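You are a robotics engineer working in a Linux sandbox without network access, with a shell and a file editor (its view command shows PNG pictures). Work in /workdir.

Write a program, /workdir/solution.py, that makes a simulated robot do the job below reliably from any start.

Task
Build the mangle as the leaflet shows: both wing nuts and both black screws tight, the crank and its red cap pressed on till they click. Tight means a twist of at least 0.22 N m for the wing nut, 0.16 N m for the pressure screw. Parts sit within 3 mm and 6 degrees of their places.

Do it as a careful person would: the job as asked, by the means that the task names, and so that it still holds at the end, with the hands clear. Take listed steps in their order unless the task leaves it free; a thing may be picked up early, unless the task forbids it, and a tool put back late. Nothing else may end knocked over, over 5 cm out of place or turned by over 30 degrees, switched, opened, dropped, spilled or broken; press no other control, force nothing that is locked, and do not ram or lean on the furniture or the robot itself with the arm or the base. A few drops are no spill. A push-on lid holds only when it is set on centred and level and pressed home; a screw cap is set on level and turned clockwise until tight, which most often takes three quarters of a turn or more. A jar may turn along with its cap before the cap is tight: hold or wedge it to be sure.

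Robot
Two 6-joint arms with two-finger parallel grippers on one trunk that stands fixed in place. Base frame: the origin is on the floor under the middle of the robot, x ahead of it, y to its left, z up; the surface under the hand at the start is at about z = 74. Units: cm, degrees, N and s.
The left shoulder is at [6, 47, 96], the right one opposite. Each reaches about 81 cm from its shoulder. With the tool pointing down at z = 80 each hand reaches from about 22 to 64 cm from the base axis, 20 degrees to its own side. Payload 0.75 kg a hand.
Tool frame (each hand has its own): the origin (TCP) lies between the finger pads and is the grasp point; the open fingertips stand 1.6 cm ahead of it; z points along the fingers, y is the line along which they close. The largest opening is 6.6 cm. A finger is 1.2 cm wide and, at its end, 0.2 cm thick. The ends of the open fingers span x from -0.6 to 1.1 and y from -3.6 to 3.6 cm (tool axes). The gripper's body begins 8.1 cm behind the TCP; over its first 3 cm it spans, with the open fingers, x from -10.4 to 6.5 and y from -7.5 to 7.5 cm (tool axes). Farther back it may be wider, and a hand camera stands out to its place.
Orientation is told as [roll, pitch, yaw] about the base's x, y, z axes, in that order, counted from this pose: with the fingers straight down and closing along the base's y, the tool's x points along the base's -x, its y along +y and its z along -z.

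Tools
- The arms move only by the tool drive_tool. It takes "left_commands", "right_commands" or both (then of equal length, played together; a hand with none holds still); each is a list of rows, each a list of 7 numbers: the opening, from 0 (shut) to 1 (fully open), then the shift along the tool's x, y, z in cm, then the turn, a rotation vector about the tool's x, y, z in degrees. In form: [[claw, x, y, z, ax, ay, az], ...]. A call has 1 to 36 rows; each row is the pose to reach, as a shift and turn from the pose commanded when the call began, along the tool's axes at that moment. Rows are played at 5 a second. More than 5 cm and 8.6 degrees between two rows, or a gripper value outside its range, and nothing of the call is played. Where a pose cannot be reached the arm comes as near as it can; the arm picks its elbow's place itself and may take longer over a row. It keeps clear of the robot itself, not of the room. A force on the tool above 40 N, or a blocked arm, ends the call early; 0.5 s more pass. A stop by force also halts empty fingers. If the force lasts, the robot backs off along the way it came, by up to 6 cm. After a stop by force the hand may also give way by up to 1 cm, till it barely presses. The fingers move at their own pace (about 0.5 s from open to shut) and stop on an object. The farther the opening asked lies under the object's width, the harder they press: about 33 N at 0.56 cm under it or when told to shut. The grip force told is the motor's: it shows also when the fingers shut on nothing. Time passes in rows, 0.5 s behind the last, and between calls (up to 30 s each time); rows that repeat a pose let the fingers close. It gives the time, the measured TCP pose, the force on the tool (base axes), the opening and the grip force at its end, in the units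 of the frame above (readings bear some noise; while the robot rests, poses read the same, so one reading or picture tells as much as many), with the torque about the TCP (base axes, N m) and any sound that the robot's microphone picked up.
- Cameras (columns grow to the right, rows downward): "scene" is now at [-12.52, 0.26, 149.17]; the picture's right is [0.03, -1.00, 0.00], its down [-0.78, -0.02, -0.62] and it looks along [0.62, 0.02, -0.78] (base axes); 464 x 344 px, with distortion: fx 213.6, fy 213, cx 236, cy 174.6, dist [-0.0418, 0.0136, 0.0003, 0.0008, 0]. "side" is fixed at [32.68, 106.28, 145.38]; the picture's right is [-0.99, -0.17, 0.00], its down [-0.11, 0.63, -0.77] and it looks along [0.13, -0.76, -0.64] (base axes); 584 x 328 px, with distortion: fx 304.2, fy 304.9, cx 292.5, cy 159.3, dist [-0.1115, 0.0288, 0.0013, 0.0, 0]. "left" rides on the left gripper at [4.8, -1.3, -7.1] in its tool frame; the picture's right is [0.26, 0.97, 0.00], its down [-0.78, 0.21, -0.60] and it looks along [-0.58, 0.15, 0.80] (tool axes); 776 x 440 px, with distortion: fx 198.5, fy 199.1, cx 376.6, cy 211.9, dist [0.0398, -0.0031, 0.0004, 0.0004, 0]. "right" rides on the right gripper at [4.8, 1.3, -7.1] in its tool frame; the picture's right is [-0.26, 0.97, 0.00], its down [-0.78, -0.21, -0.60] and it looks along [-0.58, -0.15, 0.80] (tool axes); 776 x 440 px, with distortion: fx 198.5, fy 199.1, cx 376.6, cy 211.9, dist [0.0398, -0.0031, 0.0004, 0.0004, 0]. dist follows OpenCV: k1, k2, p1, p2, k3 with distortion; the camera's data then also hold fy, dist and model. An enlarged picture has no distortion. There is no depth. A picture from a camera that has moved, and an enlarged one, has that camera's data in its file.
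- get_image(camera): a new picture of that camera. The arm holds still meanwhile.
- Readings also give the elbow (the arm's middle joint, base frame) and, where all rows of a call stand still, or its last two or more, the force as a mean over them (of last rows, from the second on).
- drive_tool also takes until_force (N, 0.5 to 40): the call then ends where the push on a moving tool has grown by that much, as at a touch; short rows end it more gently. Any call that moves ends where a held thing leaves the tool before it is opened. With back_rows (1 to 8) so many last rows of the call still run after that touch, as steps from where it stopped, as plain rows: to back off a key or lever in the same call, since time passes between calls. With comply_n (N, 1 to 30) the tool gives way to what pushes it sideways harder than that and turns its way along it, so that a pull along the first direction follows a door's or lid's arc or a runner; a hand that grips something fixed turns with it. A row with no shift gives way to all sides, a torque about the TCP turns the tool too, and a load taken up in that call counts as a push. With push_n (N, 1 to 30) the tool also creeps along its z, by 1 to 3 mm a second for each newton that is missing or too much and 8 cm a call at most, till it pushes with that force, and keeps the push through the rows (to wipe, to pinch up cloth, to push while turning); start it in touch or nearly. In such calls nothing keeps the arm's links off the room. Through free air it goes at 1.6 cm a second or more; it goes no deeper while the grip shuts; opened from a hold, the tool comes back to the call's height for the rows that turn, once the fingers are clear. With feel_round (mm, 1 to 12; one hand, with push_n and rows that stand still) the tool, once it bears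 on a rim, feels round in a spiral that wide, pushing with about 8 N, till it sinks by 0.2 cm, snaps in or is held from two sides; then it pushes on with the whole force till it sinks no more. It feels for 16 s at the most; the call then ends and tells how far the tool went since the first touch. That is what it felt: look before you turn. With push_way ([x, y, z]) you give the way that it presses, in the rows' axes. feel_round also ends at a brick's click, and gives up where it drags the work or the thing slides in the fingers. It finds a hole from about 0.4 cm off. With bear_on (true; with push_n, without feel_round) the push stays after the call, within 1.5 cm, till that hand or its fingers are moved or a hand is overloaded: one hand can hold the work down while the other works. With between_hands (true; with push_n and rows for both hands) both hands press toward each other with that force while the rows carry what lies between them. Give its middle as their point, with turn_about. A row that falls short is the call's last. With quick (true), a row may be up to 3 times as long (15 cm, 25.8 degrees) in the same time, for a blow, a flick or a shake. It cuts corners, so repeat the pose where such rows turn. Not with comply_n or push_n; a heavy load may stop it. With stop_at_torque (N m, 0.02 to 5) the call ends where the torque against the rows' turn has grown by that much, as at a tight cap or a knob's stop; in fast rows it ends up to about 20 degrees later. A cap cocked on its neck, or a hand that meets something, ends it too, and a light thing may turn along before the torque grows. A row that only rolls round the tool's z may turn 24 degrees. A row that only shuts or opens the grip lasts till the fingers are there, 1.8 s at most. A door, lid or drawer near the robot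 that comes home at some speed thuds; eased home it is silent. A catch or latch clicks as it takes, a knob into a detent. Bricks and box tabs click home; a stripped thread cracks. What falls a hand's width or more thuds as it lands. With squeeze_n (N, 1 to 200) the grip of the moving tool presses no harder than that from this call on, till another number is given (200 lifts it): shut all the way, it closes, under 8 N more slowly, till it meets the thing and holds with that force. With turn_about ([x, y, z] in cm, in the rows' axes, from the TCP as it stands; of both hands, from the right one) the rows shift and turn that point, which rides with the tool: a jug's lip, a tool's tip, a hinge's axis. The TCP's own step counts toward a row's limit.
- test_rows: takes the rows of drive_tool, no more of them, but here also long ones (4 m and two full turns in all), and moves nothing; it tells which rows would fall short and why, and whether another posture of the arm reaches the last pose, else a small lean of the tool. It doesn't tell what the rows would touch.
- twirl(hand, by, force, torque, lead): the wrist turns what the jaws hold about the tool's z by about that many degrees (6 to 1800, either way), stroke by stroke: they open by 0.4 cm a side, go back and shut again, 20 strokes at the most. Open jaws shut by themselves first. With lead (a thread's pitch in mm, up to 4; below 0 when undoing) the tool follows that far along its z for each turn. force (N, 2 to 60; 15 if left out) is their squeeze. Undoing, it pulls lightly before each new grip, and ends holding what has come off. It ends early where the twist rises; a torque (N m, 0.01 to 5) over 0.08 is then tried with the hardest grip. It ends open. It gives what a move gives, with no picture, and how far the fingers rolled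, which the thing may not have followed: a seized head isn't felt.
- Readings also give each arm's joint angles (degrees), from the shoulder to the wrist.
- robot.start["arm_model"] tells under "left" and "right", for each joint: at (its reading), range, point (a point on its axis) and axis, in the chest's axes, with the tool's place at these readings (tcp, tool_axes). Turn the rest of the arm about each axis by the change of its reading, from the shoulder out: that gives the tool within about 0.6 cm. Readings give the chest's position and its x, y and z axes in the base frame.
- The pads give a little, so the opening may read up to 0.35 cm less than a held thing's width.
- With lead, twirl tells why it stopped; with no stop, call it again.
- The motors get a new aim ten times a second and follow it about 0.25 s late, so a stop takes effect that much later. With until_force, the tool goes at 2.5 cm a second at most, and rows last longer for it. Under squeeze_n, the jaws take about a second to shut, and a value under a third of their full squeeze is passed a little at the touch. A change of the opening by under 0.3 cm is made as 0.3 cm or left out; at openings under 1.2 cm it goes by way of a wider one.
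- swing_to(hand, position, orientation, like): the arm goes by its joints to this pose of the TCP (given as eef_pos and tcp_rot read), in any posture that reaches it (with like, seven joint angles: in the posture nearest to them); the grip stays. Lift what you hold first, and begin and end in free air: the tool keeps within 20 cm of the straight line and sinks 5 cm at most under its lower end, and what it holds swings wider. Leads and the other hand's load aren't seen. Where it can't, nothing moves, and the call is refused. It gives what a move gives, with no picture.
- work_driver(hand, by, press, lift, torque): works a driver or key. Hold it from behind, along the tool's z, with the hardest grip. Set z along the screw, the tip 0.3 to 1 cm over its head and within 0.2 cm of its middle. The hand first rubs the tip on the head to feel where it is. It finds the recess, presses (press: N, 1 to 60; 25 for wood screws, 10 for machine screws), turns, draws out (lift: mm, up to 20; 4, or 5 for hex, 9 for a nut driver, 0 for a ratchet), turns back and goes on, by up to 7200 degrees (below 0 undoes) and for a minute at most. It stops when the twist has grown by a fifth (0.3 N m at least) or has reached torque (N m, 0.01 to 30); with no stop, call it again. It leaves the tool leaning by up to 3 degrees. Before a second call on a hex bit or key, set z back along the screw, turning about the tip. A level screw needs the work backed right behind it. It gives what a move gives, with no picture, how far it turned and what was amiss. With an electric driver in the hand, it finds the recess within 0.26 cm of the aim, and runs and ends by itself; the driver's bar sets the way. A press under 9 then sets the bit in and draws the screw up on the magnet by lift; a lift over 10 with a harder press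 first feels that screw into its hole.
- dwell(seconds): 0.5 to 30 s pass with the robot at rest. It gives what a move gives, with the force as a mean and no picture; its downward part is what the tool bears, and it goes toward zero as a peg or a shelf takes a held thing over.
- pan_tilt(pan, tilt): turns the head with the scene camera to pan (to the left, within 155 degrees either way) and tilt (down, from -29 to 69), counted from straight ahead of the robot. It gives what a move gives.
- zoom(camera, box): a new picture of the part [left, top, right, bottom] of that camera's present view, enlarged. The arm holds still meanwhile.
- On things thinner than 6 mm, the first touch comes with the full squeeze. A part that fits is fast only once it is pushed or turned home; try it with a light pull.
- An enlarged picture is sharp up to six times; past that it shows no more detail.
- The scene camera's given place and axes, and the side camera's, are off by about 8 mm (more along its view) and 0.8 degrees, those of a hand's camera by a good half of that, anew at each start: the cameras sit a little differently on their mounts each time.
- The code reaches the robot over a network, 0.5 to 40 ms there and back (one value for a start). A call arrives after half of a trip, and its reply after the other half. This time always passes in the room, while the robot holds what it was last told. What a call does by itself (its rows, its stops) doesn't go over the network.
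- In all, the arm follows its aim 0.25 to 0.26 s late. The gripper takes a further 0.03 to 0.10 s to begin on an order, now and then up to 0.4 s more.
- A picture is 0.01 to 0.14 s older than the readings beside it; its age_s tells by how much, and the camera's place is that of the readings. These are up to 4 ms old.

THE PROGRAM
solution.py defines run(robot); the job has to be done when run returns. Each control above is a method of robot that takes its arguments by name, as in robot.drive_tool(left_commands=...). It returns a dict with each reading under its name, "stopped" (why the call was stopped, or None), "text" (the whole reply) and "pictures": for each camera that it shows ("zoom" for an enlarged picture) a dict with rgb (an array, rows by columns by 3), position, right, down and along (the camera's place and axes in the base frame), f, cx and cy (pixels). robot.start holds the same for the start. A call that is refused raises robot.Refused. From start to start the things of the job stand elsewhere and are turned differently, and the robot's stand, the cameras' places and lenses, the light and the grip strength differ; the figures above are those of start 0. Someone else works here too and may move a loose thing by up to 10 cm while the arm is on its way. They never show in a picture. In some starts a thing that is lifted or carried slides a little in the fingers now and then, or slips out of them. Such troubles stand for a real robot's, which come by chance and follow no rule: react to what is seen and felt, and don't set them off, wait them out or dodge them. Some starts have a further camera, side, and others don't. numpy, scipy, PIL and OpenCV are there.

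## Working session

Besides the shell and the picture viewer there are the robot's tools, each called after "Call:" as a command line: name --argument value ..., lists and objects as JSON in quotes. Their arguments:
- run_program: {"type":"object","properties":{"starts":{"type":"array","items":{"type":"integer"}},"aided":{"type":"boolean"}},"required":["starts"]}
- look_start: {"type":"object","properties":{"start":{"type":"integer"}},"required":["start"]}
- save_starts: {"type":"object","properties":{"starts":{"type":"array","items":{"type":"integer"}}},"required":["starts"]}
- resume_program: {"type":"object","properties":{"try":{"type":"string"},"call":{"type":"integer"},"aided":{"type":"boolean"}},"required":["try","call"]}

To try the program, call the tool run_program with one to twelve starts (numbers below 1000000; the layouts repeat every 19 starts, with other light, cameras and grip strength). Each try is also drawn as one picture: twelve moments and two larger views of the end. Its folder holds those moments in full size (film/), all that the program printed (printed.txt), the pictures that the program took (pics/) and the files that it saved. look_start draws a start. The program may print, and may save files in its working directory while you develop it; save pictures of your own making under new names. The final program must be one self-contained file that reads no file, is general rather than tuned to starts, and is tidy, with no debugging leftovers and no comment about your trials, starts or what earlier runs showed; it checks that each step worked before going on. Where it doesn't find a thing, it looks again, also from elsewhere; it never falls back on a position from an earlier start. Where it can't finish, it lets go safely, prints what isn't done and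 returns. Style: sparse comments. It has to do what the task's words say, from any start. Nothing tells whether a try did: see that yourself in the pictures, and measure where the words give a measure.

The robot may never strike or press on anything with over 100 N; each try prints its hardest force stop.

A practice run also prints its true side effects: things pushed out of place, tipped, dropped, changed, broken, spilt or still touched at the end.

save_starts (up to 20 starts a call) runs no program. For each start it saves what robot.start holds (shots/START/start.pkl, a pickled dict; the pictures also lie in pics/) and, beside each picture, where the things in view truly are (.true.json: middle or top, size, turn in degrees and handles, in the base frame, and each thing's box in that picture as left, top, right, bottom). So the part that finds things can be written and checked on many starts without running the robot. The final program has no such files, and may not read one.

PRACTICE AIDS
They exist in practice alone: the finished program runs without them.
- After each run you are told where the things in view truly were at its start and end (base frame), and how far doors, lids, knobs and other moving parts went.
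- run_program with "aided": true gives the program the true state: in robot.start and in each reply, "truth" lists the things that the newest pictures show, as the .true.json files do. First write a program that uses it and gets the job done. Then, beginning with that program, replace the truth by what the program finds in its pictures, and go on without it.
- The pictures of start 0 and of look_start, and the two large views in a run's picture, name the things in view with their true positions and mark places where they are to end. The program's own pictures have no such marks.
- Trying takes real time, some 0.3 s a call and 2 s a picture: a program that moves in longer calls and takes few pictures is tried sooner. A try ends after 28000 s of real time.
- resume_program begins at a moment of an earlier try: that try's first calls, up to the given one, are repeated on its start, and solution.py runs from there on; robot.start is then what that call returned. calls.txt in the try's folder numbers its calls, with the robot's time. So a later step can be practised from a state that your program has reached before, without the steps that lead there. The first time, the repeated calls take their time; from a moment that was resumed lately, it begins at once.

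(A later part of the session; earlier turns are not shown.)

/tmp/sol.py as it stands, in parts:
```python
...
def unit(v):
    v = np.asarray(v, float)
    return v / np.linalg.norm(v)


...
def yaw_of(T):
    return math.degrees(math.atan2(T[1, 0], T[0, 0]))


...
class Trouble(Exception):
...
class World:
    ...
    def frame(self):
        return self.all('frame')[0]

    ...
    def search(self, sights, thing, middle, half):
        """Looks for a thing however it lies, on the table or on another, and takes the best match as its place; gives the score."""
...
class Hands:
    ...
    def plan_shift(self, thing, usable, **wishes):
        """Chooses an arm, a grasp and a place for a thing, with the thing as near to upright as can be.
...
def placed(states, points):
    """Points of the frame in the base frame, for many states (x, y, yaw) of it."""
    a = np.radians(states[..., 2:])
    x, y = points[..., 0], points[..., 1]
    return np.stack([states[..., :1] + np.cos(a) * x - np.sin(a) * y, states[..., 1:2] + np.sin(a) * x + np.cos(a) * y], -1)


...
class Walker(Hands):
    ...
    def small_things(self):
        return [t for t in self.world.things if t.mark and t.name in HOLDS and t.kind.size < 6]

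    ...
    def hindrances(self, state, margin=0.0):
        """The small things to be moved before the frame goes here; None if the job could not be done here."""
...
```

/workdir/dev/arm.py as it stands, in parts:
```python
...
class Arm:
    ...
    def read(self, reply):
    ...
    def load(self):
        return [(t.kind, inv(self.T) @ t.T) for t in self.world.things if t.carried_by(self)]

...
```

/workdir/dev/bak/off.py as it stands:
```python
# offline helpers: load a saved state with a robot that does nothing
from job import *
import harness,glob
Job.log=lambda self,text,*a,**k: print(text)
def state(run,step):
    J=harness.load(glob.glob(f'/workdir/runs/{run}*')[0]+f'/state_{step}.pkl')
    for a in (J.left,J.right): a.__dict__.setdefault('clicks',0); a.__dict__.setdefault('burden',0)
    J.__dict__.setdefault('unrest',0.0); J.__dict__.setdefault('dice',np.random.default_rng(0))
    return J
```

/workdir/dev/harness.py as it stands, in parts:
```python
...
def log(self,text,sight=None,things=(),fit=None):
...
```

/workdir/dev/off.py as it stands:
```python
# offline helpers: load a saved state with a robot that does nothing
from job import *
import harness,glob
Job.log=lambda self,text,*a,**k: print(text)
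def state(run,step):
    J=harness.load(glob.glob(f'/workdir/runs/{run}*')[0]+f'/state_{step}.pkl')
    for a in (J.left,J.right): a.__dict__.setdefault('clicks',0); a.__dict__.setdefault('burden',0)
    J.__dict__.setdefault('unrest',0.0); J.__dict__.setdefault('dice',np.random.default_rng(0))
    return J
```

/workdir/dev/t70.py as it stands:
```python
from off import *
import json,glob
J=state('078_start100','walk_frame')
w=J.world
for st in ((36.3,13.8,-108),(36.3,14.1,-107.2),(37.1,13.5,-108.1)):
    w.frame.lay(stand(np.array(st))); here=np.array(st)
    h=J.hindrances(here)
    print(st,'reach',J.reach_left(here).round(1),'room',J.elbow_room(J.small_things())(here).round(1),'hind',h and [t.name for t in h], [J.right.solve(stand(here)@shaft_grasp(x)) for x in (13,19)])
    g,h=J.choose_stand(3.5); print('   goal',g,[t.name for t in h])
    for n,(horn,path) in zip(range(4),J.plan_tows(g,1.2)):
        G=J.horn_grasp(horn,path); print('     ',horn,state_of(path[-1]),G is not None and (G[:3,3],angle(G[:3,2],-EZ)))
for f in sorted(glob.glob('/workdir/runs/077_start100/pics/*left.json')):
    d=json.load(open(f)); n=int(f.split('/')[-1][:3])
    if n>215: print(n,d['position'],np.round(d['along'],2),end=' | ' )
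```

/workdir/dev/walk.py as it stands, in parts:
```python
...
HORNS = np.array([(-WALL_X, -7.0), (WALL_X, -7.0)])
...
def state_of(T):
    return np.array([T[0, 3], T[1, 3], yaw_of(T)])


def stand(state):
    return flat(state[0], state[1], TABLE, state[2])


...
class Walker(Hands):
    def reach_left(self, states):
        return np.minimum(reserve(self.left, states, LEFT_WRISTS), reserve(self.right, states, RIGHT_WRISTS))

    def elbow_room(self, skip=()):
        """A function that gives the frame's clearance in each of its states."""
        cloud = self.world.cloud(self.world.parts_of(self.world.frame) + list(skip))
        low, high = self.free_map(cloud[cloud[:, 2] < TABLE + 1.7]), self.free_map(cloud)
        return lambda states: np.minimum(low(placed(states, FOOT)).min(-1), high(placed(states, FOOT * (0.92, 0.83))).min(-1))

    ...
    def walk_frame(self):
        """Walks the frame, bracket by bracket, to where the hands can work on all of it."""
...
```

```bash
cd /workdir/dev; for r in 078_start102 078_start103 078_start104 078_start106 078_start119 078_start138; do echo "== $r"; ./wk $r | tr '|' '\n' | grep -a "walk\|tow [LR]\|note\|stopped\|recover\|shift" | tr '\n' '|' | sed 's/| *walk/\nwalk/g; s/lean.*span [0-9. ]*|/|/'; echo; done; cat ../runs/077_start100/printed.txt; cat ../runs/077_start101/printed.txt
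```

```text
== 078_start102
shift top bar by left to [49. 69.] 180 | shift pan by left to [38. 10.] 105 lean 24 tilt 2 to 0 span 0.3 0.3 
walk [56.0 10.7 -84.5] reach -13.9 | tow R 45 to [53.5 12.5 -98.5] 
walk [53.4 11.9 -100.4] reach -9.9 | tow L 45 to [49.9 11.4 -86.5] 
walk [50.6 11.3 -86.1 ] reach -9.6 | tow L 35 to [48.9 11.8 -82.0] 
walk [48.8 11.7 -81.6] reach -8.4 | tow L 35 to [50.4 11.1 -85.6] 
walk [50.1 10.9 -84.4 ] reach -9.6 | tow R 35 to [48.7 11.8 -91.3] 
walk [48.7 11.7 -91.7 ] reach -7.5 | tow L 45 to [44.3 9.9 -72.6 ] 
walk [44.7 9.7 -72.2] reach -7.4 | tow R 35 to [38.9 13.4 -104.3] 
walk [38.8 12.7 -106.6] reach 0.7 |
== 078_start103
shift top bar by left to [40. 81.] -165 | shift pan by right to [32. 20.] 75 lean 35 tilt 0 to 0 span 0.3 0.3 
walk [52.4 23.6 -101.1] reach -3.6 | tow L 0 to [52.2 22.2 -97.4] 
walk [51.9 22.8 -98.7] reach -3.3 | tow L 0 to [52.8 21.5 -100.2] 
walk [52.7 23.0 -102.8] reach -4.2 | tow R 0 to [49.9 27.7 -127.7] 
walk [50.0 27.3 -130.2] reach 0.1 | tow R 0 to [48.5 27.2 -131.7] 
walk [48.0 27.1 -134.3] reach 2.0 |
== 078_start104
shift top bar by left to [40. 84.] -135 | shift pan by left to [38. 28.] 120 lean 24 tilt 0 to 0 span 0.3 0.3 
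walk [57.8 31.5 -82.9] reach -12.1 | tow L 35 to [55.4 28.5 -64.1] 
walk [55.4 29.3 -64.8] reach -18.6 | tow R 45 to [51.4 30.6 -83.6] 
walk [51.2 29.9 -85.9] reach -4.8 | tow L 35 to [51.1 27.9 -79.0] 
walk [51.3 27.8 -78.6] reach -7.0 | tow R 35 to [47.7 30.1 -97.5] 
walk [47.4 29.6 -99.7] reach 3.1 |
== 078_start106
shift top bar by left to [31. 88.] -90 | shift pan by left to [30. 36.] -90 lean 24 tilt 0 to 0 span 0.3 0.3 
walk [46.2 33.3 -87.3] reach -3.2 | tow L 0 to [44.0 31.2 -73.3] 
walk [44.2 31.4 -72.5 ] reach -7.2 | tow R 0 to [40.4 33.2 -91.4] 
walk [40.4 32.6 -92.7] reach 2.9 | tow L 0 to [41.3 31.5 -94.2] 
walk [41.1 32.8 -96.4] reach 3.4 | tow L 0 to [41.5 31.4 -94.9] 
walk [41.5 31.1 -96.1] reach 4.4 |
== 078_start119
shift top bar by left to [44. 69.] 180 | tow L 55 to [52.3 8.4 -78.4 ] 
walk [53.0 8.1 -77.4] reach -13.9 | tow L 45 to [44.2 9.7 -63.4] |  [123] drive_tool stopped=stopped in row 6 (left hand): the held thing | recover frame near [45.7 7.7 74. ] 
walk [51.8 8.5 -74.0] reach -13.0 | tow L 45 to [44.1 11.6 -66.8] |  [143] drive_tool stopped=stopped in row 6 (left hand): the held thing | recover frame near [45.4 11.2 74. ] 
walk [50.2 9.2 -72.4] reach -11.5 | tow L 35 to [46.8 9.4 -65.4] 
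walk [47.3 9.5 -65.1 ] reach -9.5 | tow L 25 to [43.3 12.5 -66.6] 
walk [44.3 11.6 -68.5] reach -6.0 | tow L 45 to [44.0 11.5 -66.8] 
walk [44.1 11.7 -67.7] reach -5.8 | tow R 35 to [39.2 14.0 -92.9] 
walk [39.1 13.4 -95.3] reach -0.0 | tow L 25 to [38.1 14.5 -93.8] 
walk [38.1 14.0 -93.5] reach 0.9 |
== 078_start138
shift top bar by left to [44. 69.] 180 | tow L 25 to [43.7 8.5 -53.8] 
walk [45.0 8.0 -56.5] reach -9.1 | tow L 45 to [43.6 9.0 -57.8] 
walk [43.7 9.2 -58.7] reach -7.4 | tow L 25 to [46.4 7.6 -57.3] 
walk [44.6 8.1 -56.9 ] reach -8.8 | tow L 45 to [43.6 9.7 -60.7] 
walk [43.6 9.9 -62.0] reach -6.8 | tow L 25 to [41.6 8.9 -55.0] 
walk [42.3 8.7 -54.8] reach -6.9 | tow L 25 to [42.4 9.0 -56.3] 
walk [42.3 8.9 -56.1] reach -6.8 | tow L 25 to [40.4 11.8 -63.1] 
walk [40.8 11.3 -65.3 ] reach -4.0 | tow L 25 to [38.9 13.7 -69.2] 
walk [39.2 13.2 -70.8] reach -1.5 | tow L 25 to [39.0 13.0 -69.3] 
walk [39.0 13.0 -69.2] reach -1.6 | tow R 25 to [35.1 14.7 -88.1] 
walk [34.9 14.4 -90.3] reach 2.8 |
Stopped (Trouble('the frame could not be brought within reach')). Not done: bringing the frame within reach, brass bearings, rollers, red bearings, springs, buttons, top bar, wing nuts, pressure screws, feed boards, crank, red cap, setting the springs upright.
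The mangle is built.
```

```bash
cd /workdir/dev; grep -n "class Chain" -A75 geo.py; cat tows.py; python t70.py 2>&1 | head -30 | cut -c1-400
```

```text
94:class Chain:
95-    """Kinematics of one arm, from the arm model in the start readings."""
96-
97-    def __init__(self, start, side):
98-        model = start['arm_model'][side]
99-        used = [0, 1, 3, 4, 5, 6]
100-        at = np.array(model['at'], float)[used]
101-        self.limits = np.array(model['range'], float)[used]
102-        points = np.array(model['point'], float)[used] + start['chest position']
103-        self.sign = float(np.sign(model['axis'][0][2]))
104-        self.base = points[1]
105-        out = rot((0, 0, self.sign * at[0])) @ EX
106-        upper = points[2] - points[1]
107-        self.upper = np.linalg.norm(upper)
108-        self.crook = math.degrees(math.atan2(upper @ out, upper[2])) - at[1]
109-        self.fore = np.linalg.norm(points[4] - points[2])
110-        self.hand = np.linalg.norm(np.array(model['tcp']) + start['chest position'] - points[4])
111-        self.mount = np.array([[0.0, 0, 1], [0, 1, 0], [-1, 0, 0]])
112-        self.signs = np.array([self.sign, 1, 1, self.sign, 1, self.sign])
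113-
114-    def frames(self, q):
115-        """Joint points, joint axes and the tool pose."""
116-        q = np.asarray(q, float) * self.signs
117-        R0 = rot((0, 0, q[0]))
118-        R1 = R0 @ rot((0, q[1] + self.crook, 0))
119-        elbow = self.base + R1[:, 2] * self.upper
120-        R2 = R0 @ rot((0, q[1] + q[2] - 90, 0))
121-        wrist = elbow + R2[:, 0] * self.fore
122-        R3 = R2 @ rot((q[3], 0, 0))
123-        R4 = R3 @ rot((0, q[4], 0))
124-        R5 = R4 @ rot((q[5], 0, 0))
125-        points = np.array([self.base, self.base, elbow, wrist, wrist, wrist])
126-        axes = np.array([EZ, R0[:, 1], R0[:, 1], R2[:, 0], R3[:, 1], R4[:, 0]]) * self.signs[:, None]
127-        return points, axes, pose(wrist + R5[:, 0] * self.hand, R5 @ self.mount)
128-
129-    def forward(self, q):
130-        return self.frames(q)[2]
131-
132-    def jacobian(self, q):
133-        """Shift (cm) and turn (degrees) of the tool for each degree of each joint."""
134-        points, axes, T = self.frames(q)
135-        return np.vstack([np.radians(np.cross(axes, T[:3, 3] - points)).T, axes.T])
136-
137-    def inverse(self, T, near=None, slack=0.0):
138-        """Joint angles for a tool pose, or None where it is out of reach."""
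139-        w = T[:3, 3] - T[:3, 2] * self.hand - self.base
140-        d = np.linalg.norm(w)
141-        if d > self.upper + self.fore - slack or d < 8:
142-            return None
143-        azimuth = math.degrees(math.atan2(w[1], w[0]))
144-        bend = math.degrees(math.acos((d * d - self.upper ** 2 - self.fore ** 2) / (2 * self.upper * self.fore)))
145-        lift = math.degrees(math.acos((d * d + self.upper ** 2 - self.fore ** 2) / (2 * d * self.upper)))
146-        q1 = math.degrees(math.atan2(math.hypot(w[0], w[1]), w[2])) - lift - self.crook
147-        q2 = bend + self.crook
148-        M = (rot((0, 0, azimuth)) @ rot((0, q1 + q2 - 90, 0))).T @ T[:3, :3] @ self.mount.T
149-        best = None
150-        for s in (1, -1):
151-            q4 = s * math.degrees(math.acos(np.clip(M[0, 0], -1, 1)))
152-            q3 = math.degrees(math.atan2(s * M[1, 0], -s * M[2, 0]))
153-            q5 = math.degrees(math.atan2(s * M[0, 1], s * M[0, 2]))
154-            q = np.array([azimuth, q1, q2, q3, q4, q5]) * self.signs
155-            if near is not None:
156-                q[3:] = near[3:] + wrap(q[3:] - near[3:])
157-                if best is None or np.abs(q - near).sum() < np.abs(best - near).sum():
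158-                    best = q
159-            elif s == 1:
160-                best = q
161-        if (best < self.limits[:, 0] + 2 * slack).any() or (best > self.limits[:, 1] - 2 * slack).any():
162-            return None
163-        return best
import sys,re,glob
for d in sorted(glob.glob(f'/workdir/runs/{sys.argv[1]}*')):
    print(d.split('/')[-1]); out=''
    for l in open(d+'/log.txt'):
        l=re.sub(r'\[ +','[',re.sub(r' +',' ',l))
        r=lambda s:'('+','.join(f'{float(x):.{0 if abs(float(x))>60 else 1}f}' for x in s.split())+')'
        if m:=re.search(r'walk \[(.*?)\] reach (\S+) goal \[(.*?)\]',l): out+=f'\n{r(m[1])} r{m[2]} g{r(m[3])}'
        elif m:=re.search(r'tow (\S+) (\S+) to \[(.*?)\]',l): out+=f' {m[1]}->{r(m[3])}'
        elif m:=re.search(r'towed \[(.*?)\] f \[(.*?)\]',l): out+=f' {r(m[1])[:-1].rsplit(",",1)[0]})f'+r(m[2]).replace('.0','')
        elif 'stopped=st' in l: out+=' STOP'
        elif 'recover' in l or 'back off' in l or 'shift' in l and out: out+=' '+' '.join(l.split()[2:4])
        elif 'saved walk_frame' in l: break
    print(out.strip())
(36.3, 13.8, -108) reach 3.0 room -0.0 hind None [array([  55.64,   39.72,  116.18,  159.09,   47.54, -172.63]), None]
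   goal [  37.    13.8 -105. ] []
      [-10.5  -7. ] [  35.98   13.71 -106.5 ] (array([-10.5,  -2.7,  12.8]), 0.0)
      [-10.5  -7. ] [  36.62   13.89 -109.5 ] (array([-10.5,  -2.7,  12.8]), 0.0)
      [-10.5  -7. ] [  39.38   12.77 -122.  ] (array([-10.5,  -2.7,  12.8]), 0.0)
      [-10.5  -7. ] [  36.43   12.27 -106.5 ] (array([-10.5,  -2.7,  12.8]), 0.0)
(36.3, 14.1, -107.2) reach 3.2 room -0.0 hind [] [array([  55.22,   40.02,  115.3 ,  157.34,   47.19, -171.7 ]), array([  51.85,   36.14,  127.99,  156.13,   55.73, -174.81])]
   goal [  37.    14.1 -105. ] []
      [-10.5  -7. ] [  36.62   14.19 -108.7 ] (array([-10.5,  -2.7,  12.8]), 0.0)
      [-10.5  -7. ] [  35.98   14.   -105.7 ] (array([-10.5,  -2.7,  12.8]), 0.0)
      [-10.5  -7. ] [  37.15   14.32 -111.2 ] (array([-10.5,  -2.7,  12.8]), 0.0)
      [-10.5  -7. ] [  36.45   12.58 -105.7 ] (array([-10.5,  -2.7,  12.8]), 0.0)
(37.1, 13.5, -108.1) reach 2.4 room 0.7 hind [] [array([  54.41,   39.87,  115.73,  157.56,   47.43, -171.89]), array([  51.04,   36.03,  128.39,  156.32,   56.  , -174.98])]
   goal [  37.1   13.5 -108.1] []
      [10.5 -7. ] [  37.31   13.24 -106.6 ] (array([10.5, -2.7, 12.8]), 0.0)
      [-10.5  -7. ] [  37.42   13.58 -109.6 ] (array([-10.5,  -2.7,  12.8]), 0.0)
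      [-10.5  -7. ] [  36.78   13.41 -106.6 ] (array([-10.5,  -2.7,  12.8]), 0.0)
      [10.5 -7. ] [ 39.28  11.33 -94.1 ] (array([10.5, -2.7, 12.8]), 0.0)
222 [33.84, 0.92, 86.44] [ 0.98 -0.01 -0.2 ] | 224 [44.71, 23.62, 92.83] [ 0.1  -0.25 -0.96] | 237 [35.02, 18.64, 92.41] [ 0.19 -0.19 -0.96] | 239 [40.16, -1.96, 92.66] [ 0.13 -0.19 -0.97] | 251 [36.05, 1.21, 92.54] [ 0.11 -0.22 -0.97] | 253 [38.77, 22.05, 93.9] [-0.04 -0.23 -0.97] | 264 [34.45, 19.5, 93.8] [-0.   -0.24 -0.97] | 266 [30.98, -5.47, 89.27] [ 0.87  0.3  -0.4 ] | 280 [22.79, 3.14, 89.
```

```bash
cd /workdir/runs; ls 076_start59 | head -40; grep -ril "side effect\|out of place" 076_start59 077_start101 2>/dev/null | head; cd ../dev; python - <<'E'
from off import *
J=state('078_start100','put_pan')
print(J.right.chain.limits, J.right.errors[:6])
for t in J.world.things: print(t.name, t.T[:3,3].round(1), round(yaw_of(t.T)))
E
```

```text
calls.txt
dbg
film
film.png
log.txt
pics
printed.txt
solution.py
state_prepare.pkl
state_put_bar.pkl
state_put_boards.pkl
state_put_brass.pkl
state_put_buttons.pkl
state_put_cap.pkl
state_put_crank.pkl
state_put_nuts.pkl
state_put_pan.pkl
state_put_red.pkl
state_put_rollers.pkl
state_put_screws.pkl
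state_put_springs.pkl
state_right_springs.pkl
state_survey.pkl
state_walk_frame.pkl
texts.txt
[[-175.  175.]
 [-104.   70.]
 [   2.  178.]
 [-175.  175.]
 [-105.  126.]
 [-175.  175.]] [ 0.03  0.28 -0.23 -0.17 -0.23  1.58]
frame [57.1  8.2 74. ] -92
top bar [44.6 69.1 74. ] -180
blue roller [50.6 38.1 76.8] 175
pan [57.1  8.2 75.6] 88
drive roller [50.  30.6 76.8] -4
rack [49.6 32.5 74. ] -6
board [51.9 56.3 74. ] 1
board [50.  46.3 74. ] -2
block [ 47.6 -28.4  74. ] 101
screw [ 47.  -25.4  74.6] 101
screw [ 48.2 -31.4  74.6] 101
crank [ 32.  -35.9  74. ] 12
red bearing [37.2 -8.2 74. ] 97
red bearing [ 32.6 -14.6  74. ] 82
cap [ 63.1 -11.   74. ] 1
brass bearing [31.4 -7.5 74. ] 78
brass bearing [43.3 -2.3 74. ] 74
button [ 33.  -30.1  74. ] 1
button [ 30.4 -19.   74. ] 1
spring [ 34.6 -20.8  74. ] 0
spring [ 37.9 -13.8  74. ] 2
wing nut [37.3 -3.9 74. ] 13
wing nut [ 43.6 -11.2  74. ] 20
```

```bash
cd /workdir/dev; cat > t71.py <<'E'
import re,glob,pickle
from job import *
rows=[]
for d in sorted(glob.glob('/workdir/runs/0[5-7]*')):
    try: L=open(d+'/log.txt').read().split('\n')
    except: continue
    cur=None
    for l in L:
        if m:=re.search(r'\] walk \[(.*?)\] reach',l):
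            here=np.array(m[1].split(),float)
            if cur and 'to' in cur: cur['end']=here; rows.append(cur)
            cur=dict(run=d.split('/')[-1],start=here,slip=False)
        elif (m:=re.search(r'\] tow (\S) (\S+) to \[(.*?)\]',l)) and cur is not None:
            cur.update(side=m[1],lean=float(m[2]),to=np.array(m[3].split(),float))
        elif cur and 'to' in cur and ('stopped=st' in l or 'locate failed' in l): cur['slip']=True
        elif 'saved walk_frame' in l: break
seen=set();out=[]
for r in rows:
    key=(tuple(r['start']),tuple(r['to']))
    if key in seen: continue
    seen.add(key); out.append(r)
print(len(out))
pickle.dump(out,open('tows.pkl','wb'))
from collections import Counter
print(Counter(r['run'][:3] for r in out))
E
python t71.py
```

```text
325
Counter({'062': 56, '078': 53, '074': 41, '076': 38, '075': 35, '065': 26, '072': 21, '060': 18, '069': 16, '061': 10, '063': 7, '064': 4})
```

```bash
cd /workdir/dev; cat > t72.py <<'E'
import pickle
from job import *
np.set_printoptions(precision=1,suppress=True,linewidth=200)
R=[r for r in pickle.load(open('tows.pkl','rb')) if r['run'][:3]>='069']
def params(start,end,horn):
    # swing, slide along diagonal, drift of the far corner across
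    p0=placed(start[None],-horn[None])[0,0]; p1=placed(end[None],-horn[None])[0,0]
    d=rot((0,0,(start[2]+end[2])/2))[:2,:2]@unit(horn); n=np.array([-d[1],d[0]])
    return np.array([end[2]-start[2],(p1-p0)@d,(p1-p0)@n])
T=[]
for r in R:
    horn=HORNS[int(r['side']=='R')]
    a,b=params(r['start'],r['to'],horn),params(r['start'],r['end'],horn)
    T.append((r['side'],r['lean']<20,r['slip'],a,b,r))
for side in 'LR':
  for post in (False,True):
    print('==',side,'post' if post else 'bracket')
    for t in sorted([t for t in T if t[0]==side and t[1]==post],key=lambda t:(np.sign(t[3][0]),round(t[3][1]),abs(t[3][0]))):
        print(f"{t[3][0]:6.1f} {t[3][1]:4.1f} -> {t[4][0]-t[3][0]:5.1f} {t[4][1]-t[3][1]:4.1f} {t[4][2]:4.1f}", 'SLIP' if t[2] else '', end=' |')
    print()
E
python t72.py
```

```text
== L bracket
  -1.5 -1.5 ->  -0.0 -0.1  0.0  |  -1.5 -1.5 ->  -0.0  1.3  0.1  |  -4.0 -1.5 ->   1.3  0.1  0.2  |  -1.4  0.1 ->  -0.6  0.1 -0.1  |  -1.5  0.0 ->   0.3  0.0  0.0  |  -1.6 -0.0 ->  -0.2 -0.1 -0.0  |  -1.6 -0.0 ->   1.1 -0.0  0.0  |  -4.0  0.0 ->  -0.8  0.0  0.1  |  -4.0  1.5 ->  -1.0  0.0  0.2  |  -1.4  1.6 ->  -0.9 -0.0 -0.1  |  -3.9  1.6 ->  -1.3  0.1  0.1  |  -4.0  3.1 ->  -1.8 -0.3  0.3  |  -4.0  3.0 ->  -1.5 -0.6  0.5  |  -7.0  3.0 ->  -2.2 -0.6  0.6  |  -1.5  5.0 ->  -1.9 -1.3  0.6  |  -4.0  5.0 ->  -2.7 -1.4  0.6  |   1.4 -3.1 ->   0.5  1.9  0.2  |   3.9 -1.5 ->  -0.7  0.3 -0.1  |   3.5 -1.1 ->   0.9  0.0 -0.5  |   4.0 -1.5 ->  -1.5  1.0 -0.0  |   6.9 -1.4 ->   0.4 -0.2 -0.3  |   1.2 -0.0 ->  -0.0 -0.1 -0.2  |   1.5  0.0 ->  -0.3  0.1  0.0  |   1.5 -0.0 ->  -0.2  0.1  0.0  |   1.5 -0.0 ->  -0.5  0.0 -0.1  |   1.5  0.0 ->   0.1  0.0  0.0  |   1.6  0.1 ->  -0.9  0.1 -0.1  |   3.9 -0.0 ->   0.0  0.2 -0.0  |   3.9  0.0 ->  -0.3  0.1 -0.0  |   4.0  0.0 ->  -1.2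  0.1 -0.0  |   4.0  0.1 ->  -0.9  0.3  0.1  |   4.0  0.0 ->  -0.7  0.1  0.0  |   4.0  0.0 ->  -0.0  0.1  0.0  |   4.1  0.0 ->  -0.1  0.1 -0.1  |   6.7  0.1 ->  -0.8  0.2 -0.1  |   7.0 -0.0 ->  -0.2  0.2 -0.1  |   7.0 -0.1 ->  -0.3  0.1 -0.1  |  14.0 -0.0 ->   0.3  0.2 -0.3  |  14.0 -0.0 ->   0.2  0.3  0.1  |  18.8 -0.1 ->  -0.8  0.5 -0.4  |  18.8 -0.2 ->  -0.7  0.5 -0.8  |  18.9  0.0 ->   0.5  0.4 -0.1  |   1.0  1.5 ->  -0.0  0.0  0.4  |   1.5  1.4 ->  -0.1 -0.0 -0.0  |   1.5  1.4 ->   0.3 -0.4  0.3  |   1.5  1.5 ->  -0.3 -0.0  0.1  |   4.0  1.5 ->  -0.3 -0.4  0.1  |   4.0  1.5 ->   0.4 -0.0  0.1  |   7.0  1.4 ->  -0.1 -0.3  0.1  |   7.0  1.4 ->   0.2 -0.8  0.0  |   7.2  1.5 ->  -0.5 -0.6  0.3  |   9.7  1.5 ->   0.2 -0.7  0.3  |  13.9  1.4 ->   0.4 -0.5 -0.5  |  14.1  1.5 ->   0.6 -0.5 -0.3  |  19.0  1.5 ->  -0.1 -0.6  0.2  |  31.4  1.5 ->   2.3  0.1 -0.8  |  31.9  1.5 ->  -0.2 -0.3 -0.7  |  10.0  1.5 ->  -0.5 -0.0  0.4  |  19.1  1.5 ->   0.4 -0.4  0.0  |   3.9  3.1 ->   0.1 -0.3 -0.3  |   4.0  3.0 ->  -0.2 -0.4  0.3  |   6.7  3.1 ->   0.1 -0.5 -0.2  |   7.0  2.9 ->   0.4 -0.4 -0.2  |   7.0  3.0 ->   0.4 -0.8 -0.5  |   7.1  3.0 ->  -0.1 -0.3 -0.1  |  10.0  3.0 ->   0.1 -0.4 -0.2  |  10.4  3.0 ->   0.6 -0.7 -0.8  |  13.9  3.0 ->   0.8 -0.6 -0.7  |  14.0  3.0 ->   0.8 -0.6 -0.4  |  14.0  3.0 ->   1.0 -0.6 -0.2  |  18.8  2.9 ->   1.0 -0.9 -0.9  |  18.8  2.9 ->   0.8 -0.8 -0.8  |  19.0  3.0 ->   0.9 -0.6 -0.2  |  25.0  2.9 ->   2.0 -0.4 -0.7  |   1.5  5.0 ->  -2.2 -2.4  0.2  |   6.9  4.9 ->  -3.8 -3.5  0.0 SLIP |   7.0  4.9 ->  -1.9 -2.4  0.1  |  10.0  5.0 ->  -2.3 -3.1 -0.2 SLIP |  14.0  5.0 ->  -3.9 -3.0 -0.6 SLIP |  19.1  4.9 ->  -7.6 -3.3 -0.7 SLIP |   7.0  8.0 ->  -2.1 -2.3  0.4  |   7.1  8.1 ->  -6.8 -6.8  0.1 SLIP |   7.2  8.1 ->  -5.6 -6.3  0.1 SLIP |   7.7  8.3 ->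  -6.0 -7.0  0.0 SLIP |  13.9  7.9 ->  -9.2 -6.7 -0.0 SLIP |  14.0  8.0 -> -10.6 -6.9 -0.3 SLIP |  25.0  7.8 ->  -8.2 -4.5 -1.4 SLIP |  32.0  7.8 -> -14.8 -5.2 -1.3 SLIP |
== L post
  -4.0 -3.0 ->  -3.1  2.5  0.2  |  -1.5 -1.5 ->  -2.2  1.3  0.1  |  -1.5 -1.5 ->  -2.6  1.4 -0.0  | -10.0 -1.5 ->  -0.7  1.3  0.1  | -10.1 -1.5 ->  -1.4  1.2  0.1  |  -1.5 -0.0 ->   0.8  0.0 -0.1  | -32.0 -0.0 ->   2.4  0.3  0.0  |   3.9 -3.0 ->  -2.0 -0.7  0.9  |   9.9 -2.9 ->  -1.5  0.4  0.6  |   1.3 -1.5 ->  -1.0 -0.1  0.5  |   1.4 -1.5 ->  -1.6  0.4  0.2  |   4.0 -1.5 ->   0.3  1.5 -0.0  |   6.9 -1.6 ->   0.1  0.5  0.3  |   9.8 -1.5 ->   0.4 -0.4  0.4  |  10.0 -1.5 ->  -0.9  0.7 -0.2  |   1.4 -1.5 ->  -2.0  0.8  0.1  |   1.5 -1.5 ->  -1.2 -0.2  0.3  |   3.7 -1.2 ->  -1.3  0.7  0.2  |   7.0 -1.5 ->   0.0 -0.1  0.2  |  10.0 -1.5 ->   1.7  0.1  0.1  |   3.9  0.0 ->   0.4  0.3 -0.1  |   4.0 -0.1 ->   0.1  0.3 -0.1  |   7.0 -0.0 ->   0.9  0.5 -0.2  |  10.0 -0.0 ->   0.3  0.5 -0.1  |  14.0 -0.0 ->   0.8  0.1 -0.4  |  14.0  0.1 ->   1.3  0.6 -0.3  |  19.0 -0.0 ->   2.1  0.8 -0.6  |  19.0  0.0 ->   2.4  0.5 -0.6  |  19.0 -0.0 ->   2.2  0.9 -0.5  |  14.0  1.5 ->   1.6  0.2 -1.0  |  19.0  1.5 ->   2.9  0.7 -1.1  |  19.0  1.5 ->   2.6  0.5 -1.0  |  25.0  1.5 ->   3.6  1.0 -1.2  |  10.0  1.6 ->   1.5 -0.0 -0.6  |  19.0  2.9 ->   4.7  0.2 -2.0  |  25.0  2.9 ->   4.8  0.4 -1.8  |  31.9  2.8 ->   6.2  0.9 -2.1  |  24.7  5.0 ->   6.5  0.2 -1.8  |  25.0  4.9 ->   6.7  0.3 -2.3  |  25.0  4.9 ->   6.6  0.1 -2.6  |  32.0  4.8 ->   7.5  0.5 -2.9  |  32.0  7.7 ->  11.8  0.6 -4.5 SLIP |
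== R bracket
  -1.4  0.0 ->   0.1  0.0  0.1  |  -1.5 -0.0 ->  -0.8 -0.0  0.2  |  -1.5  0.0 ->  -0.2  0.1  0.0  |  -1.5 -0.0 ->   0.6 -0.1 -0.1  |  -1.5  0.0 ->   0.7  0.0  0.1  |  -6.8  0.0 ->  -0.3  0.2  0.1  |  -6.9 -0.0 ->  -0.4  0.1  0.0  |  -7.0  0.0 ->   0.7  0.2  0.3  |  -7.0 -0.0 ->   0.6  0.1  0.2  | -10.0 -0.0 ->  -1.1  0.2  0.3  | -10.0 -0.0 ->  -0.1  0.1  0.2  | -10.0 -0.0 ->   0.5  0.1  0.1  | -10.0 -0.1 ->   0.5 -0.0  0.3  | -10.0 -0.0 ->  -1.1  0.3  0.4  | -10.1  0.0 ->  -0.7  0.4  0.5  | -13.9  0.0 ->  -1.7  0.8  0.5  | -13.9  0.0 ->  -0.9  0.5 -0.0  | -13.9  0.0 ->  -1.3  0.7  0.5  | -14.0 -0.0 ->  -1.8  0.5  0.3  | -14.0 -0.0 ->  -1.2  0.4  0.0  | -14.0  0.0 ->  -1.7  0.6  0.4  | -14.0 -0.0 ->  -1.8  0.6  0.6  | -14.0 -0.0 ->  -1.9  0.6  0.7  | -14.1 -0.0 ->  -1.4  0.5  0.4  | -14.1 -0.0 ->  -1.2  0.4  0.5  | -18.8  0.0 ->  -2.3  0.7  0.4  | -18.9 -0.1 ->  -1.7  0.4  0.2  | -18.9 -0.1 ->  -2.2  0.3  0.3  | -18.9 -0.0 ->  -2.2  0.6  0.4  | -18.9  0.0 ->  -2.3  0.7  0.6  | -19.0  0.0 ->  -2.1  0.7  0.5  | -19.0 -0.0 ->  -2.0  0.6  0.5  | -19.2  0.1 ->  -1.8  0.8  0.5  | -24.8 -0.0 ->  -2.1  0.6  0.3  | -24.9  0.0 ->  -1.3  0.7  0.6  | -24.9 -0.1 ->  -2.7  0.6  0.8  | -24.9  0.1 ->  -1.5  0.8  0.6  | -24.9 -0.0 ->  -1.7  0.6  0.4  | -24.9  0.0 ->  -2.2  0.9  0.7  | -25.0  0.0 ->  -2.2  0.7  0.6  | -25.0 -0.3 ->  -2.2  0.8  0.5  | -25.0  0.0 ->  -2.4  0.9  0.7  | -25.0 -0.0 ->  -2.0  0.7  0.5  | -25.1  0.0 ->  -2.0  0.8  0.8  | -25.1 -0.0 ->  -2.4  0.6  0.8  | -25.2 -0.1 ->  -2.2  0.6  0.8  | -31.8 -0.1 ->  -1.4  0.5  0.3  | -31.9 -0.0 ->  -2.1  0.7  0.6  | -31.9 -0.1 ->  -1.6  0.5  0.6  | -32.0  0.0 ->  -2.3  0.7  0.8  | -32.0  0.0 ->  -1.7  0.9  0.4  | -32.0 -0.1 ->  -2.7  0.4  0.8  | -32.0  0.0 ->  -2.1  0.8  0.5  | -32.0  0.0 ->  -2.0  0.7  0.4  | -32.1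 -0.0 ->  -2.3  0.8  0.9  | -10.4  0.5 ->  -0.1 -0.2  0.5  |   4.0  0.0 ->   0.1  0.3  0.1  |
== R post
  -1.4  0.0 ->  -0.3  0.1 -0.0  |  -1.4  0.0 ->  -0.2  0.1  0.0  |  -3.9 -0.0 ->  -0.6  0.2  0.1  |  -4.0 -0.0 ->  -1.6  0.4  0.2  |  -7.0 -0.0 ->  -1.1  0.4 -0.0  | -10.1  0.0 ->  -2.9  0.9  0.4  | -13.8 -0.2 ->  -2.8  1.3  0.5  | -13.9 -0.1 ->  -2.5  1.2  0.2  | -13.9  0.0 ->  -2.0  1.1  0.2  | -14.0 -0.0 ->  -3.1  1.2  0.4  | -19.0  0.0 ->  -0.1  0.4  0.4  | -19.0 -0.0 ->  -1.3  0.6  0.5  | -24.9 -0.0 ->  -2.5  0.3  1.0  | -24.9  0.1 ->  -3.7  1.7  0.5  |  -1.5  1.5 ->  -2.7  0.5  0.6  |  -6.9  8.0 ->  -5.1 -3.9  1.4  |   1.5  5.0 ->   2.4  0.9 -0.1  |
```

```bash
cd /workdir/dev; cp walk.py bak/walk_078.py; cat > simwalk.py <<'E'
from off import *
import sys,time,io,contextlib
np.set_printoptions(precision=1,suppress=True,linewidth=200)
def outcome(rng,side,post,s,d):
    n=rng.normal(size=3); a=abs(s)
    if side=='L' and d>4 and not post and rng.random()<0.65:
        f=rng.uniform(0.15,0.5); return s*f,d*f,0,True
    if side=='L' and not post:
        ds=(0.25*d-0.3 if s>0 else -0.5*d)+0.6*n[0]; dd=(-0.22*d+0.015*a+0.25*n[1]) if d>=0 else 0.6+0.6*n[1]; dn=-0.025*s+0.25*n[2]
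    elif side=='L':
        ds=(0.09*s+0.9*d if s>0 else -0.05*s+1.2*d)+0.8*n[0]; dd=(0.025*a+0.25*n[1]) if d>=0 else (1.3 if s<0 else 0.3)+0.5*n[1]; dn=-0.03*s-0.3*d+0.2*n[2]
    elif not post:
        f=min(a/16,1)*np.sign(-s); ds=-2*f+0.5*n[0]; dd=0.65*abs(f)+0.15*n[1]-0.3*d; dn=0.55*f+0.2*n[2]
    else:
        f=min(a/10,1)*np.sign(-s); ds=-2.5*f+n[0]*min(a/10+0.3,1); dd=1.1*abs(f)+0.3*n[1]-0.3*d; dn=0.4*f+0.2*n[2]
    return s+ds,d+dd,dn,False
def simulate(run,seed,step='put_pan',jitter=0):
    J=state(run,step); rng=np.random.default_rng(seed); w=J.world; log=[]
    if jitter: w.frame.lay(stand(state_of(w.frame.T)+rng.normal(size=3)*(0.5,0.5,1.5)))
    J.log=lambda *a,**k:None
    def tow(G,path):
        start,end=state_of(w.frame.T),state_of(path[-1]); side='LR'[int(G[0,3]>0)]; horn=HORNS[int(side=='R')]; post=G[2,3]>10
        p0=placed(start[None],-horn[None])[0,0]; p1=placed(end[None],-horn[None])[0,0]
        u=rot((0,0,end[2]))[:2,:2]@unit(horn)
        s,d,n,slip=outcome(rng,side,post,end[2]-start[2],(p1-p0)@u)
        yaw=start[2]+s; u=rot((0,0,(start[2]+yaw)/2))[:2,:2]@unit(horn)
        p=p0+d*u+n*np.array([-u[1],u[0]])
        new=np.r_[p+rot((0,0,yaw))[:2,:2]@horn,yaw]
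        w.frame.lay(stand(new)); log.append(f'{side}{"p" if post else ""}{end[2]-start[2]:.0f}/{(p1-p0)@u:.0f}{"!" if slip else ""}')
        J.minroom=min(J.minroom,float(J.elbow_room()(new)))
    def shift_thing(thing,usable,**wishes):
        plan=J.plan_shift(thing,usable,**wishes)
        log.append('['+thing.name[:5]+('' if plan else '?')+']')
        if plan is None: raise Trouble('noplan')
        thing.lay(plan[3])
    J.tow,J.shift_thing,J.minroom=tow,shift_thing,9
    t=time.time(); s0=state_of(w.frame.T)
    try: J.walk_frame(); res='ok'
    except Trouble as e: res='FAIL '+str(e)
    here=state_of(w.frame.T)
    lever=(rot((0,0,here[2]))@EY)[:2]@(here[:2]-J.right.chain.base[:2])
    print(run[9:],seed,res,sum(l[0]!='[' for l in log),s0,'->',here,f'reach {J.reach_left(here):.1f} lever {lever:.0f} room {J.elbow_room()(here):.1f} min {J.minroom:.1f} {time.time()-t:.0f}s',' '.join(log),flush=True)
    return J
if __name__=='__main__':
    n=int(sys.argv[1])
    for run in sys.argv[2:]:
        for seed in range(n): simulate(run,seed,jitter=seed>0)
E
(OMP_NUM_THREADS=1 timeout 500 python simwalk.py 3 078_start100 078_start101 > /tmp/a.txt 2>&1 &) ; OMP_NUM_THREADS=1 timeout 500 python simwalk.py 3 078_start102 078_start103 ; sleep 5; cat /tmp/a.txt
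```

```text
102 0 ok 6 [ 56.1  10.8 -84.5] -> [ 36.   13.6 -98.8] reach 2.2 lever 20 room 0.8 min 0.8 11s R-14/0 L14/1 R-7/0 L25/5 L4/-0 R-32/0
102 1 ok 7 [ 56.3  11.2 -84. ] -> [ 35.6  13.3 -93.3] reach 1.7 lever 26 room 1.5 min 1.5 13s R-14/-0 L32/5! L10/-0 L10/1 R-14/0 L10/3 R-19/0
102 2 ok 8 [ 56.2  10.5 -85.2] -> [ 35.4  13.7 -97.8] reach 2.5 lever 21 room 0.3 min 0.3 14s R-14/0 L32/5 L7/3 L-7/-3 R-10/-0 L4/-0 L4/-0 R-25/-0
103 0 ok 5 [  52.4   23.6 -101.2] -> [  47.8   26.4 -134.7] reach 1.8 lever -22 room 3.3 min 2.7 9s Lp4/-1 R-14/0 Lp-10/0 Rp-4/0 Rp-4/3
103 1 ok 4 [  52.6   24.  -100.7] -> [  46.3   26.5 -137.3] reach 3.4 lever -27 room 2.5 min 2.5 7s Lp4/-3 R-10/0 Rp-14/0 Rp-7/1
103 2 ok 7 [  52.5   23.4 -101.8] -> [  40.2   23.8 -102.7] reach 7.2 lever 18 room 2.8 min 2.3 14s Lp25/3 R-7/0 R-2/0 R-4/0 L4/-1 L4/-1 R-19/0
100 0 ok 14 [ 57.1   8.2 -92.3] -> [  37.3   13.6 -106.8] reach 2.2 lever 12 room 1.2 min 0.7 25s [brass] L19/8! R-14/0 L14/0 R-14/0 L-2/-1 L19/5! L-4/-1 R2/-0 L19/5! L14/3 R-14/0 Rp-10/0 Rp4/0 L-2/1
100 1 FAIL the frame could not be brought within reach 20 [ 57.3   8.7 -91.8] -> [  37.9   10.9 -109.3] reach 0.1 lever 11 room 1.2 min -1.3 37s [brass] R-14/0 Lp25/0 R-25/0 Lp19/3 L7/0 R-7/0 L-4/-1 Rp-10/0 Lp-2/0 Lp-2/0 Lp-2/-0 Lp-2/-1 Lp2/0 Lp-2/-0 Lp2/-1 Lp2/-0 Lp-2/0 Lp2/-1 Lp-14/0 Rp10/0
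```

```bash
cd /workdir/dev; sleep 45; cat /tmp/a.txt; cat > t73.py <<'E'
from off import *
import sys
J=state(sys.argv[1],'put_pan'); w=J.world
room=J.elbow_room(J.small_things())
for yaw in (-110,-105,-100,-95,-90,-85,-80):
    print('yaw',yaw)
    for y in range(16,10,-1):
        row=''
        for x in range(33,42):
            s=np.array([x,y,yaw],float); r,c=J.reach_left(s),room(s)
            lever=(rot((0,0,yaw))@EY)[:2]@(s[:2]-J.right.chain.base[:2])
            if r>0.3 and c>-0.8:
                h=J.hindrances(s)
                row+=f'{x}:{r:3.1f},{c:4.1f},{lever:2.0f}{"X" if h is None else len(h)} '
        if row: print(' ',y,row)
E
python t73.py 078_start100
```

```text
100 0 ok 14 [ 57.1   8.2 -92.3] -> [  37.3   13.6 -106.8] reach 2.2 lever 12 room 1.2 min 0.7 25s [brass] L19/8! R-14/0 L14/0 R-14/0 L-2/-1 L19/5! L-4/-1 R2/-0 L19/5! L14/3 R-14/0 Rp-10/0 Rp4/0 L-2/1
100 1 FAIL the frame could not be brought within reach 20 [ 57.3   8.7 -91.8] -> [  37.9   10.9 -109.3] reach 0.1 lever 11 room 1.2 min -1.3 37s [brass] R-14/0 Lp25/0 R-25/0 Lp19/3 L7/0 R-7/0 L-4/-1 Rp-10/0 Lp-2/0 Lp-2/0 Lp-2/-0 Lp-2/-1 Lp2/0 Lp-2/-0 Lp2/-1 Lp2/-0 Lp-2/0 Lp2/-1 Lp-14/0 Rp10/0
100 2 ok 9 [ 57.2   8.  -92.9] -> [  36.3   13.3 -102.3] reach 2.1 lever 17 room 1.0 min 1.0 17s [brass] L19/8! L19/3 L2/5! L-2/3 R-25/0 L14/-0 L2/0 L4/0 R-19/-0
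101 0 ok 4 [  58.3   19.  -101.8] -> [ 43.   21.9 -97.3] reach 3.5 lever 28 room 3.3 min 1.8 8s Lp32/8 L1/-3 R-25/0 R-10/-0
101 1 ok 3 [  58.4   19.4 -101.3] -> [ 40.2  22.4 -87.7] reach 4.8 lever 37 room 2.5 min 0.9 6s Lp32/8 L7/-0 R-32/0
101 2 ok 3 [  58.4   18.7 -102.4] -> [ 43.8  22.3 -96.3] reach 3.1 lever 30 room 2.8 min 2.8 5s R-4/0 Lp32/5 R-25/-0
yaw -110
  16 36:5.1,-0.8, 7X 37:4.5, 0.2, 8X 38:4.0, 0.4, 91 39:3.4, 0.4, 91 40:2.7, 0.0,101 41:1.9, 0.0,11X 
  15 36:4.3,-0.8, 7X 37:3.8, 0.2, 8X 38:3.2, 0.6, 9X 39:2.7, 0.4,101 40:2.1, 0.0,111 41:1.3, 0.0,12X 
  14 36:3.5,-0.8, 7X 37:3.0, 0.2, 8X 38:2.5, 1.2, 9X 39:1.9, 1.3,101 40:1.4, 1.0,111 41:0.7, 0.7,121 
  13 36:2.8,-0.8, 8X 37:2.2, 0.2, 9X 38:1.7, 1.2,10X 39:1.2, 2.2,101 40:0.6, 1.9,111 
  12 36:2.0,-0.8, 8X 37:1.5, 0.2, 9X 38:0.9, 1.2,10X 39:0.4, 2.2,111 
  11 36:1.2,-0.8, 8X 37:0.7, 0.2, 9X 
yaw -105
  16 35:5.1,-0.8,121 36:4.5, 0.0,131 37:4.0, 0.0,141 38:3.4, 0.2,151 39:2.9, 0.2,161 40:2.3, 0.0,171 41:1.7, 0.2,181 
  15 35:4.3,-0.8,121 36:3.8, 0.2,131 37:3.2, 0.9,141 38:2.7, 0.7,151 39:2.1, 0.4,161 40:1.5, 0.2,171 41:1.0, 0.2,181 
  14 35:3.5,-0.8,121 36:3.0, 0.2,131 37:2.5, 1.2,141 38:1.9, 1.6,151 39:1.4, 1.3,161 40:0.8, 1.0,171 
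  13 35:2.8,-0.8,121 36:2.3, 0.2,131 37:1.7, 1.2,141 38:1.2, 2.2,151 39:0.6, 2.3,161 
  12 35:2.0,-0.8,131 36:1.5, 0.2,141 37:1.0, 1.2,151 38:0.4, 2.2,161 
  11 35:1.2,-0.8,132 36:0.7, 0.2,141 
yaw -100
  16 35:4.6,-0.0,181 36:4.1, 0.4,191 37:3.5, 0.5,201 38:2.9, 0.2,211 39:2.3, 0.2,221 40:1.8, 0.0,23X 41:1.1, 0.2,24X 
  15 35:3.9,-0.0,181 36:3.3, 0.8,191 37:2.8, 0.5,201 38:2.2, 0.5,211 39:1.6, 0.2,221 40:1.0, 0.2,231 41:0.4, 0.2,241 
  14 35:3.1,-0.0,181 36:2.6, 1.0,191 37:2.0, 1.5,201 38:1.5, 1.3,211 39:0.9, 1.2,221 40:0.3, 1.0,231 
  13 35:2.3,-0.0,181 36:1.8, 1.0,191 37:1.3, 2.0,201 38:0.7, 2.3,211 
  12 35:1.6,-0.0,181 36:1.0, 1.0,191 37:0.5, 2.0,201 
  11 35:0.8,-0.0,191 
yaw -95
  16 34:4.7,-0.0,221 35:4.2, 0.5,231 36:3.6, 0.2,241 37:3.1, 0.2,251 38:2.5, 0.2,261 39:1.9, 0.0,27X 40:1.3, 0.2,28X 41:0.7, 0.0,29X 
  15 34:4.0,-0.0,231 35:3.5, 0.2,241 36:2.9, 0.2,241 37:2.3, 0.2,251 38:1.8, 0.0,261 39:1.2, 0.0,271 40:0.6, 0.2,281 
  14 34:3.2,-0.0,231 35:2.7, 1.0,241 36:2.2, 1.0,251 37:1.6, 1.0,261 38:1.0, 1.0,271 39:0.5, 1.0,281 
  13 34:2.5,-0.0,231 35:1.9, 1.0,241 36:1.4, 2.0,251 37:0.9, 2.0,261 
  12 34:1.7,-0.0,231 35:1.2, 1.0,241 36:0.6, 2.0,251 
  11 34:0.9,-0.1,231 35:0.4, 0.9,241 
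yaw -90
  16 33:5.0,-0.0,271 34:4.4, 0.9,281 35:3.8, 0.2,291 36:3.3, 0.2,301 37:2.7, 0.4,311 38:2.1, 0.4,321 39:1.5, 0.2,331 40:0.9, 0.4,34X 
  15 33:4.2,-0.0,271 34:3.7, 0.8,281 35:3.1, 0.4,291 36:2.5, 0.5,301 37:2.0, 0.5,311 38:1.4, 0.4,321 39:0.8, 0.5,331 
  14 33:3.5,-0.0,271 34:2.9, 1.0,281 35:2.4, 0.7,291 36:1.8, 0.5,301 37:1.2, 0.6,311 38:0.7, 0.6,321 
  13 33:2.7,-0.0,271 34:2.2, 1.0,281 35:1.6, 1.6,291 36:1.1, 1.5,301 37:0.5, 1.5,311 
  12 33:1.9,-0.1,271 34:1.4, 0.9,281 35:0.9, 1.9,291 36:0.3, 2.5,301 
  11 33:1.1,-0.1,272 34:0.6, 0.9,282 
yaw -85
  16 34:4.1, 0.1,331 35:3.6, 0.8,341 36:3.0, 0.2,351 37:2.4, 0.2,361 38:1.8, 0.2,371 39:1.2, 0.0,381 40:0.5, 0.2,391 
  15 34:3.4, 0.1,331 35:2.8, 1.1,341 36:2.3, 0.4,351 37:1.7, 0.2,361 38:1.1, 0.0,371 39:0.5, 0.2,381 
  14 34:2.7, 0.1,331 35:2.1, 1.0,341 36:1.5, 0.2,351 37:0.9, 0.0,361 38:0.4, 0.2,371 
  13 34:1.9, 0.1,331 35:1.4, 1.1,341 36:0.8, 1.2,351 
  12 34:1.2, 0.1,331 35:0.6, 1.1,341 
  11 34:0.4, 0.0,332 
yaw -80
  16 35:3.3, 0.1,401 36:2.7, 0.5,411 37:2.1, 0.2,411 38:1.5, 0.2,421 39:0.9, 0.0,431 
  15 35:2.6, 0.1,391 36:2.0, 0.8,401 37:1.4, 0.4,411 38:0.8, 0.0,421 
  14 35:1.9, 0.1,391 36:1.3, 1.0,401 37:0.7, 0.2,411 
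  13 35:1.2, 0.1,391 36:0.6, 1.1,401 
  12 35:0.4, 0.0,392 
```

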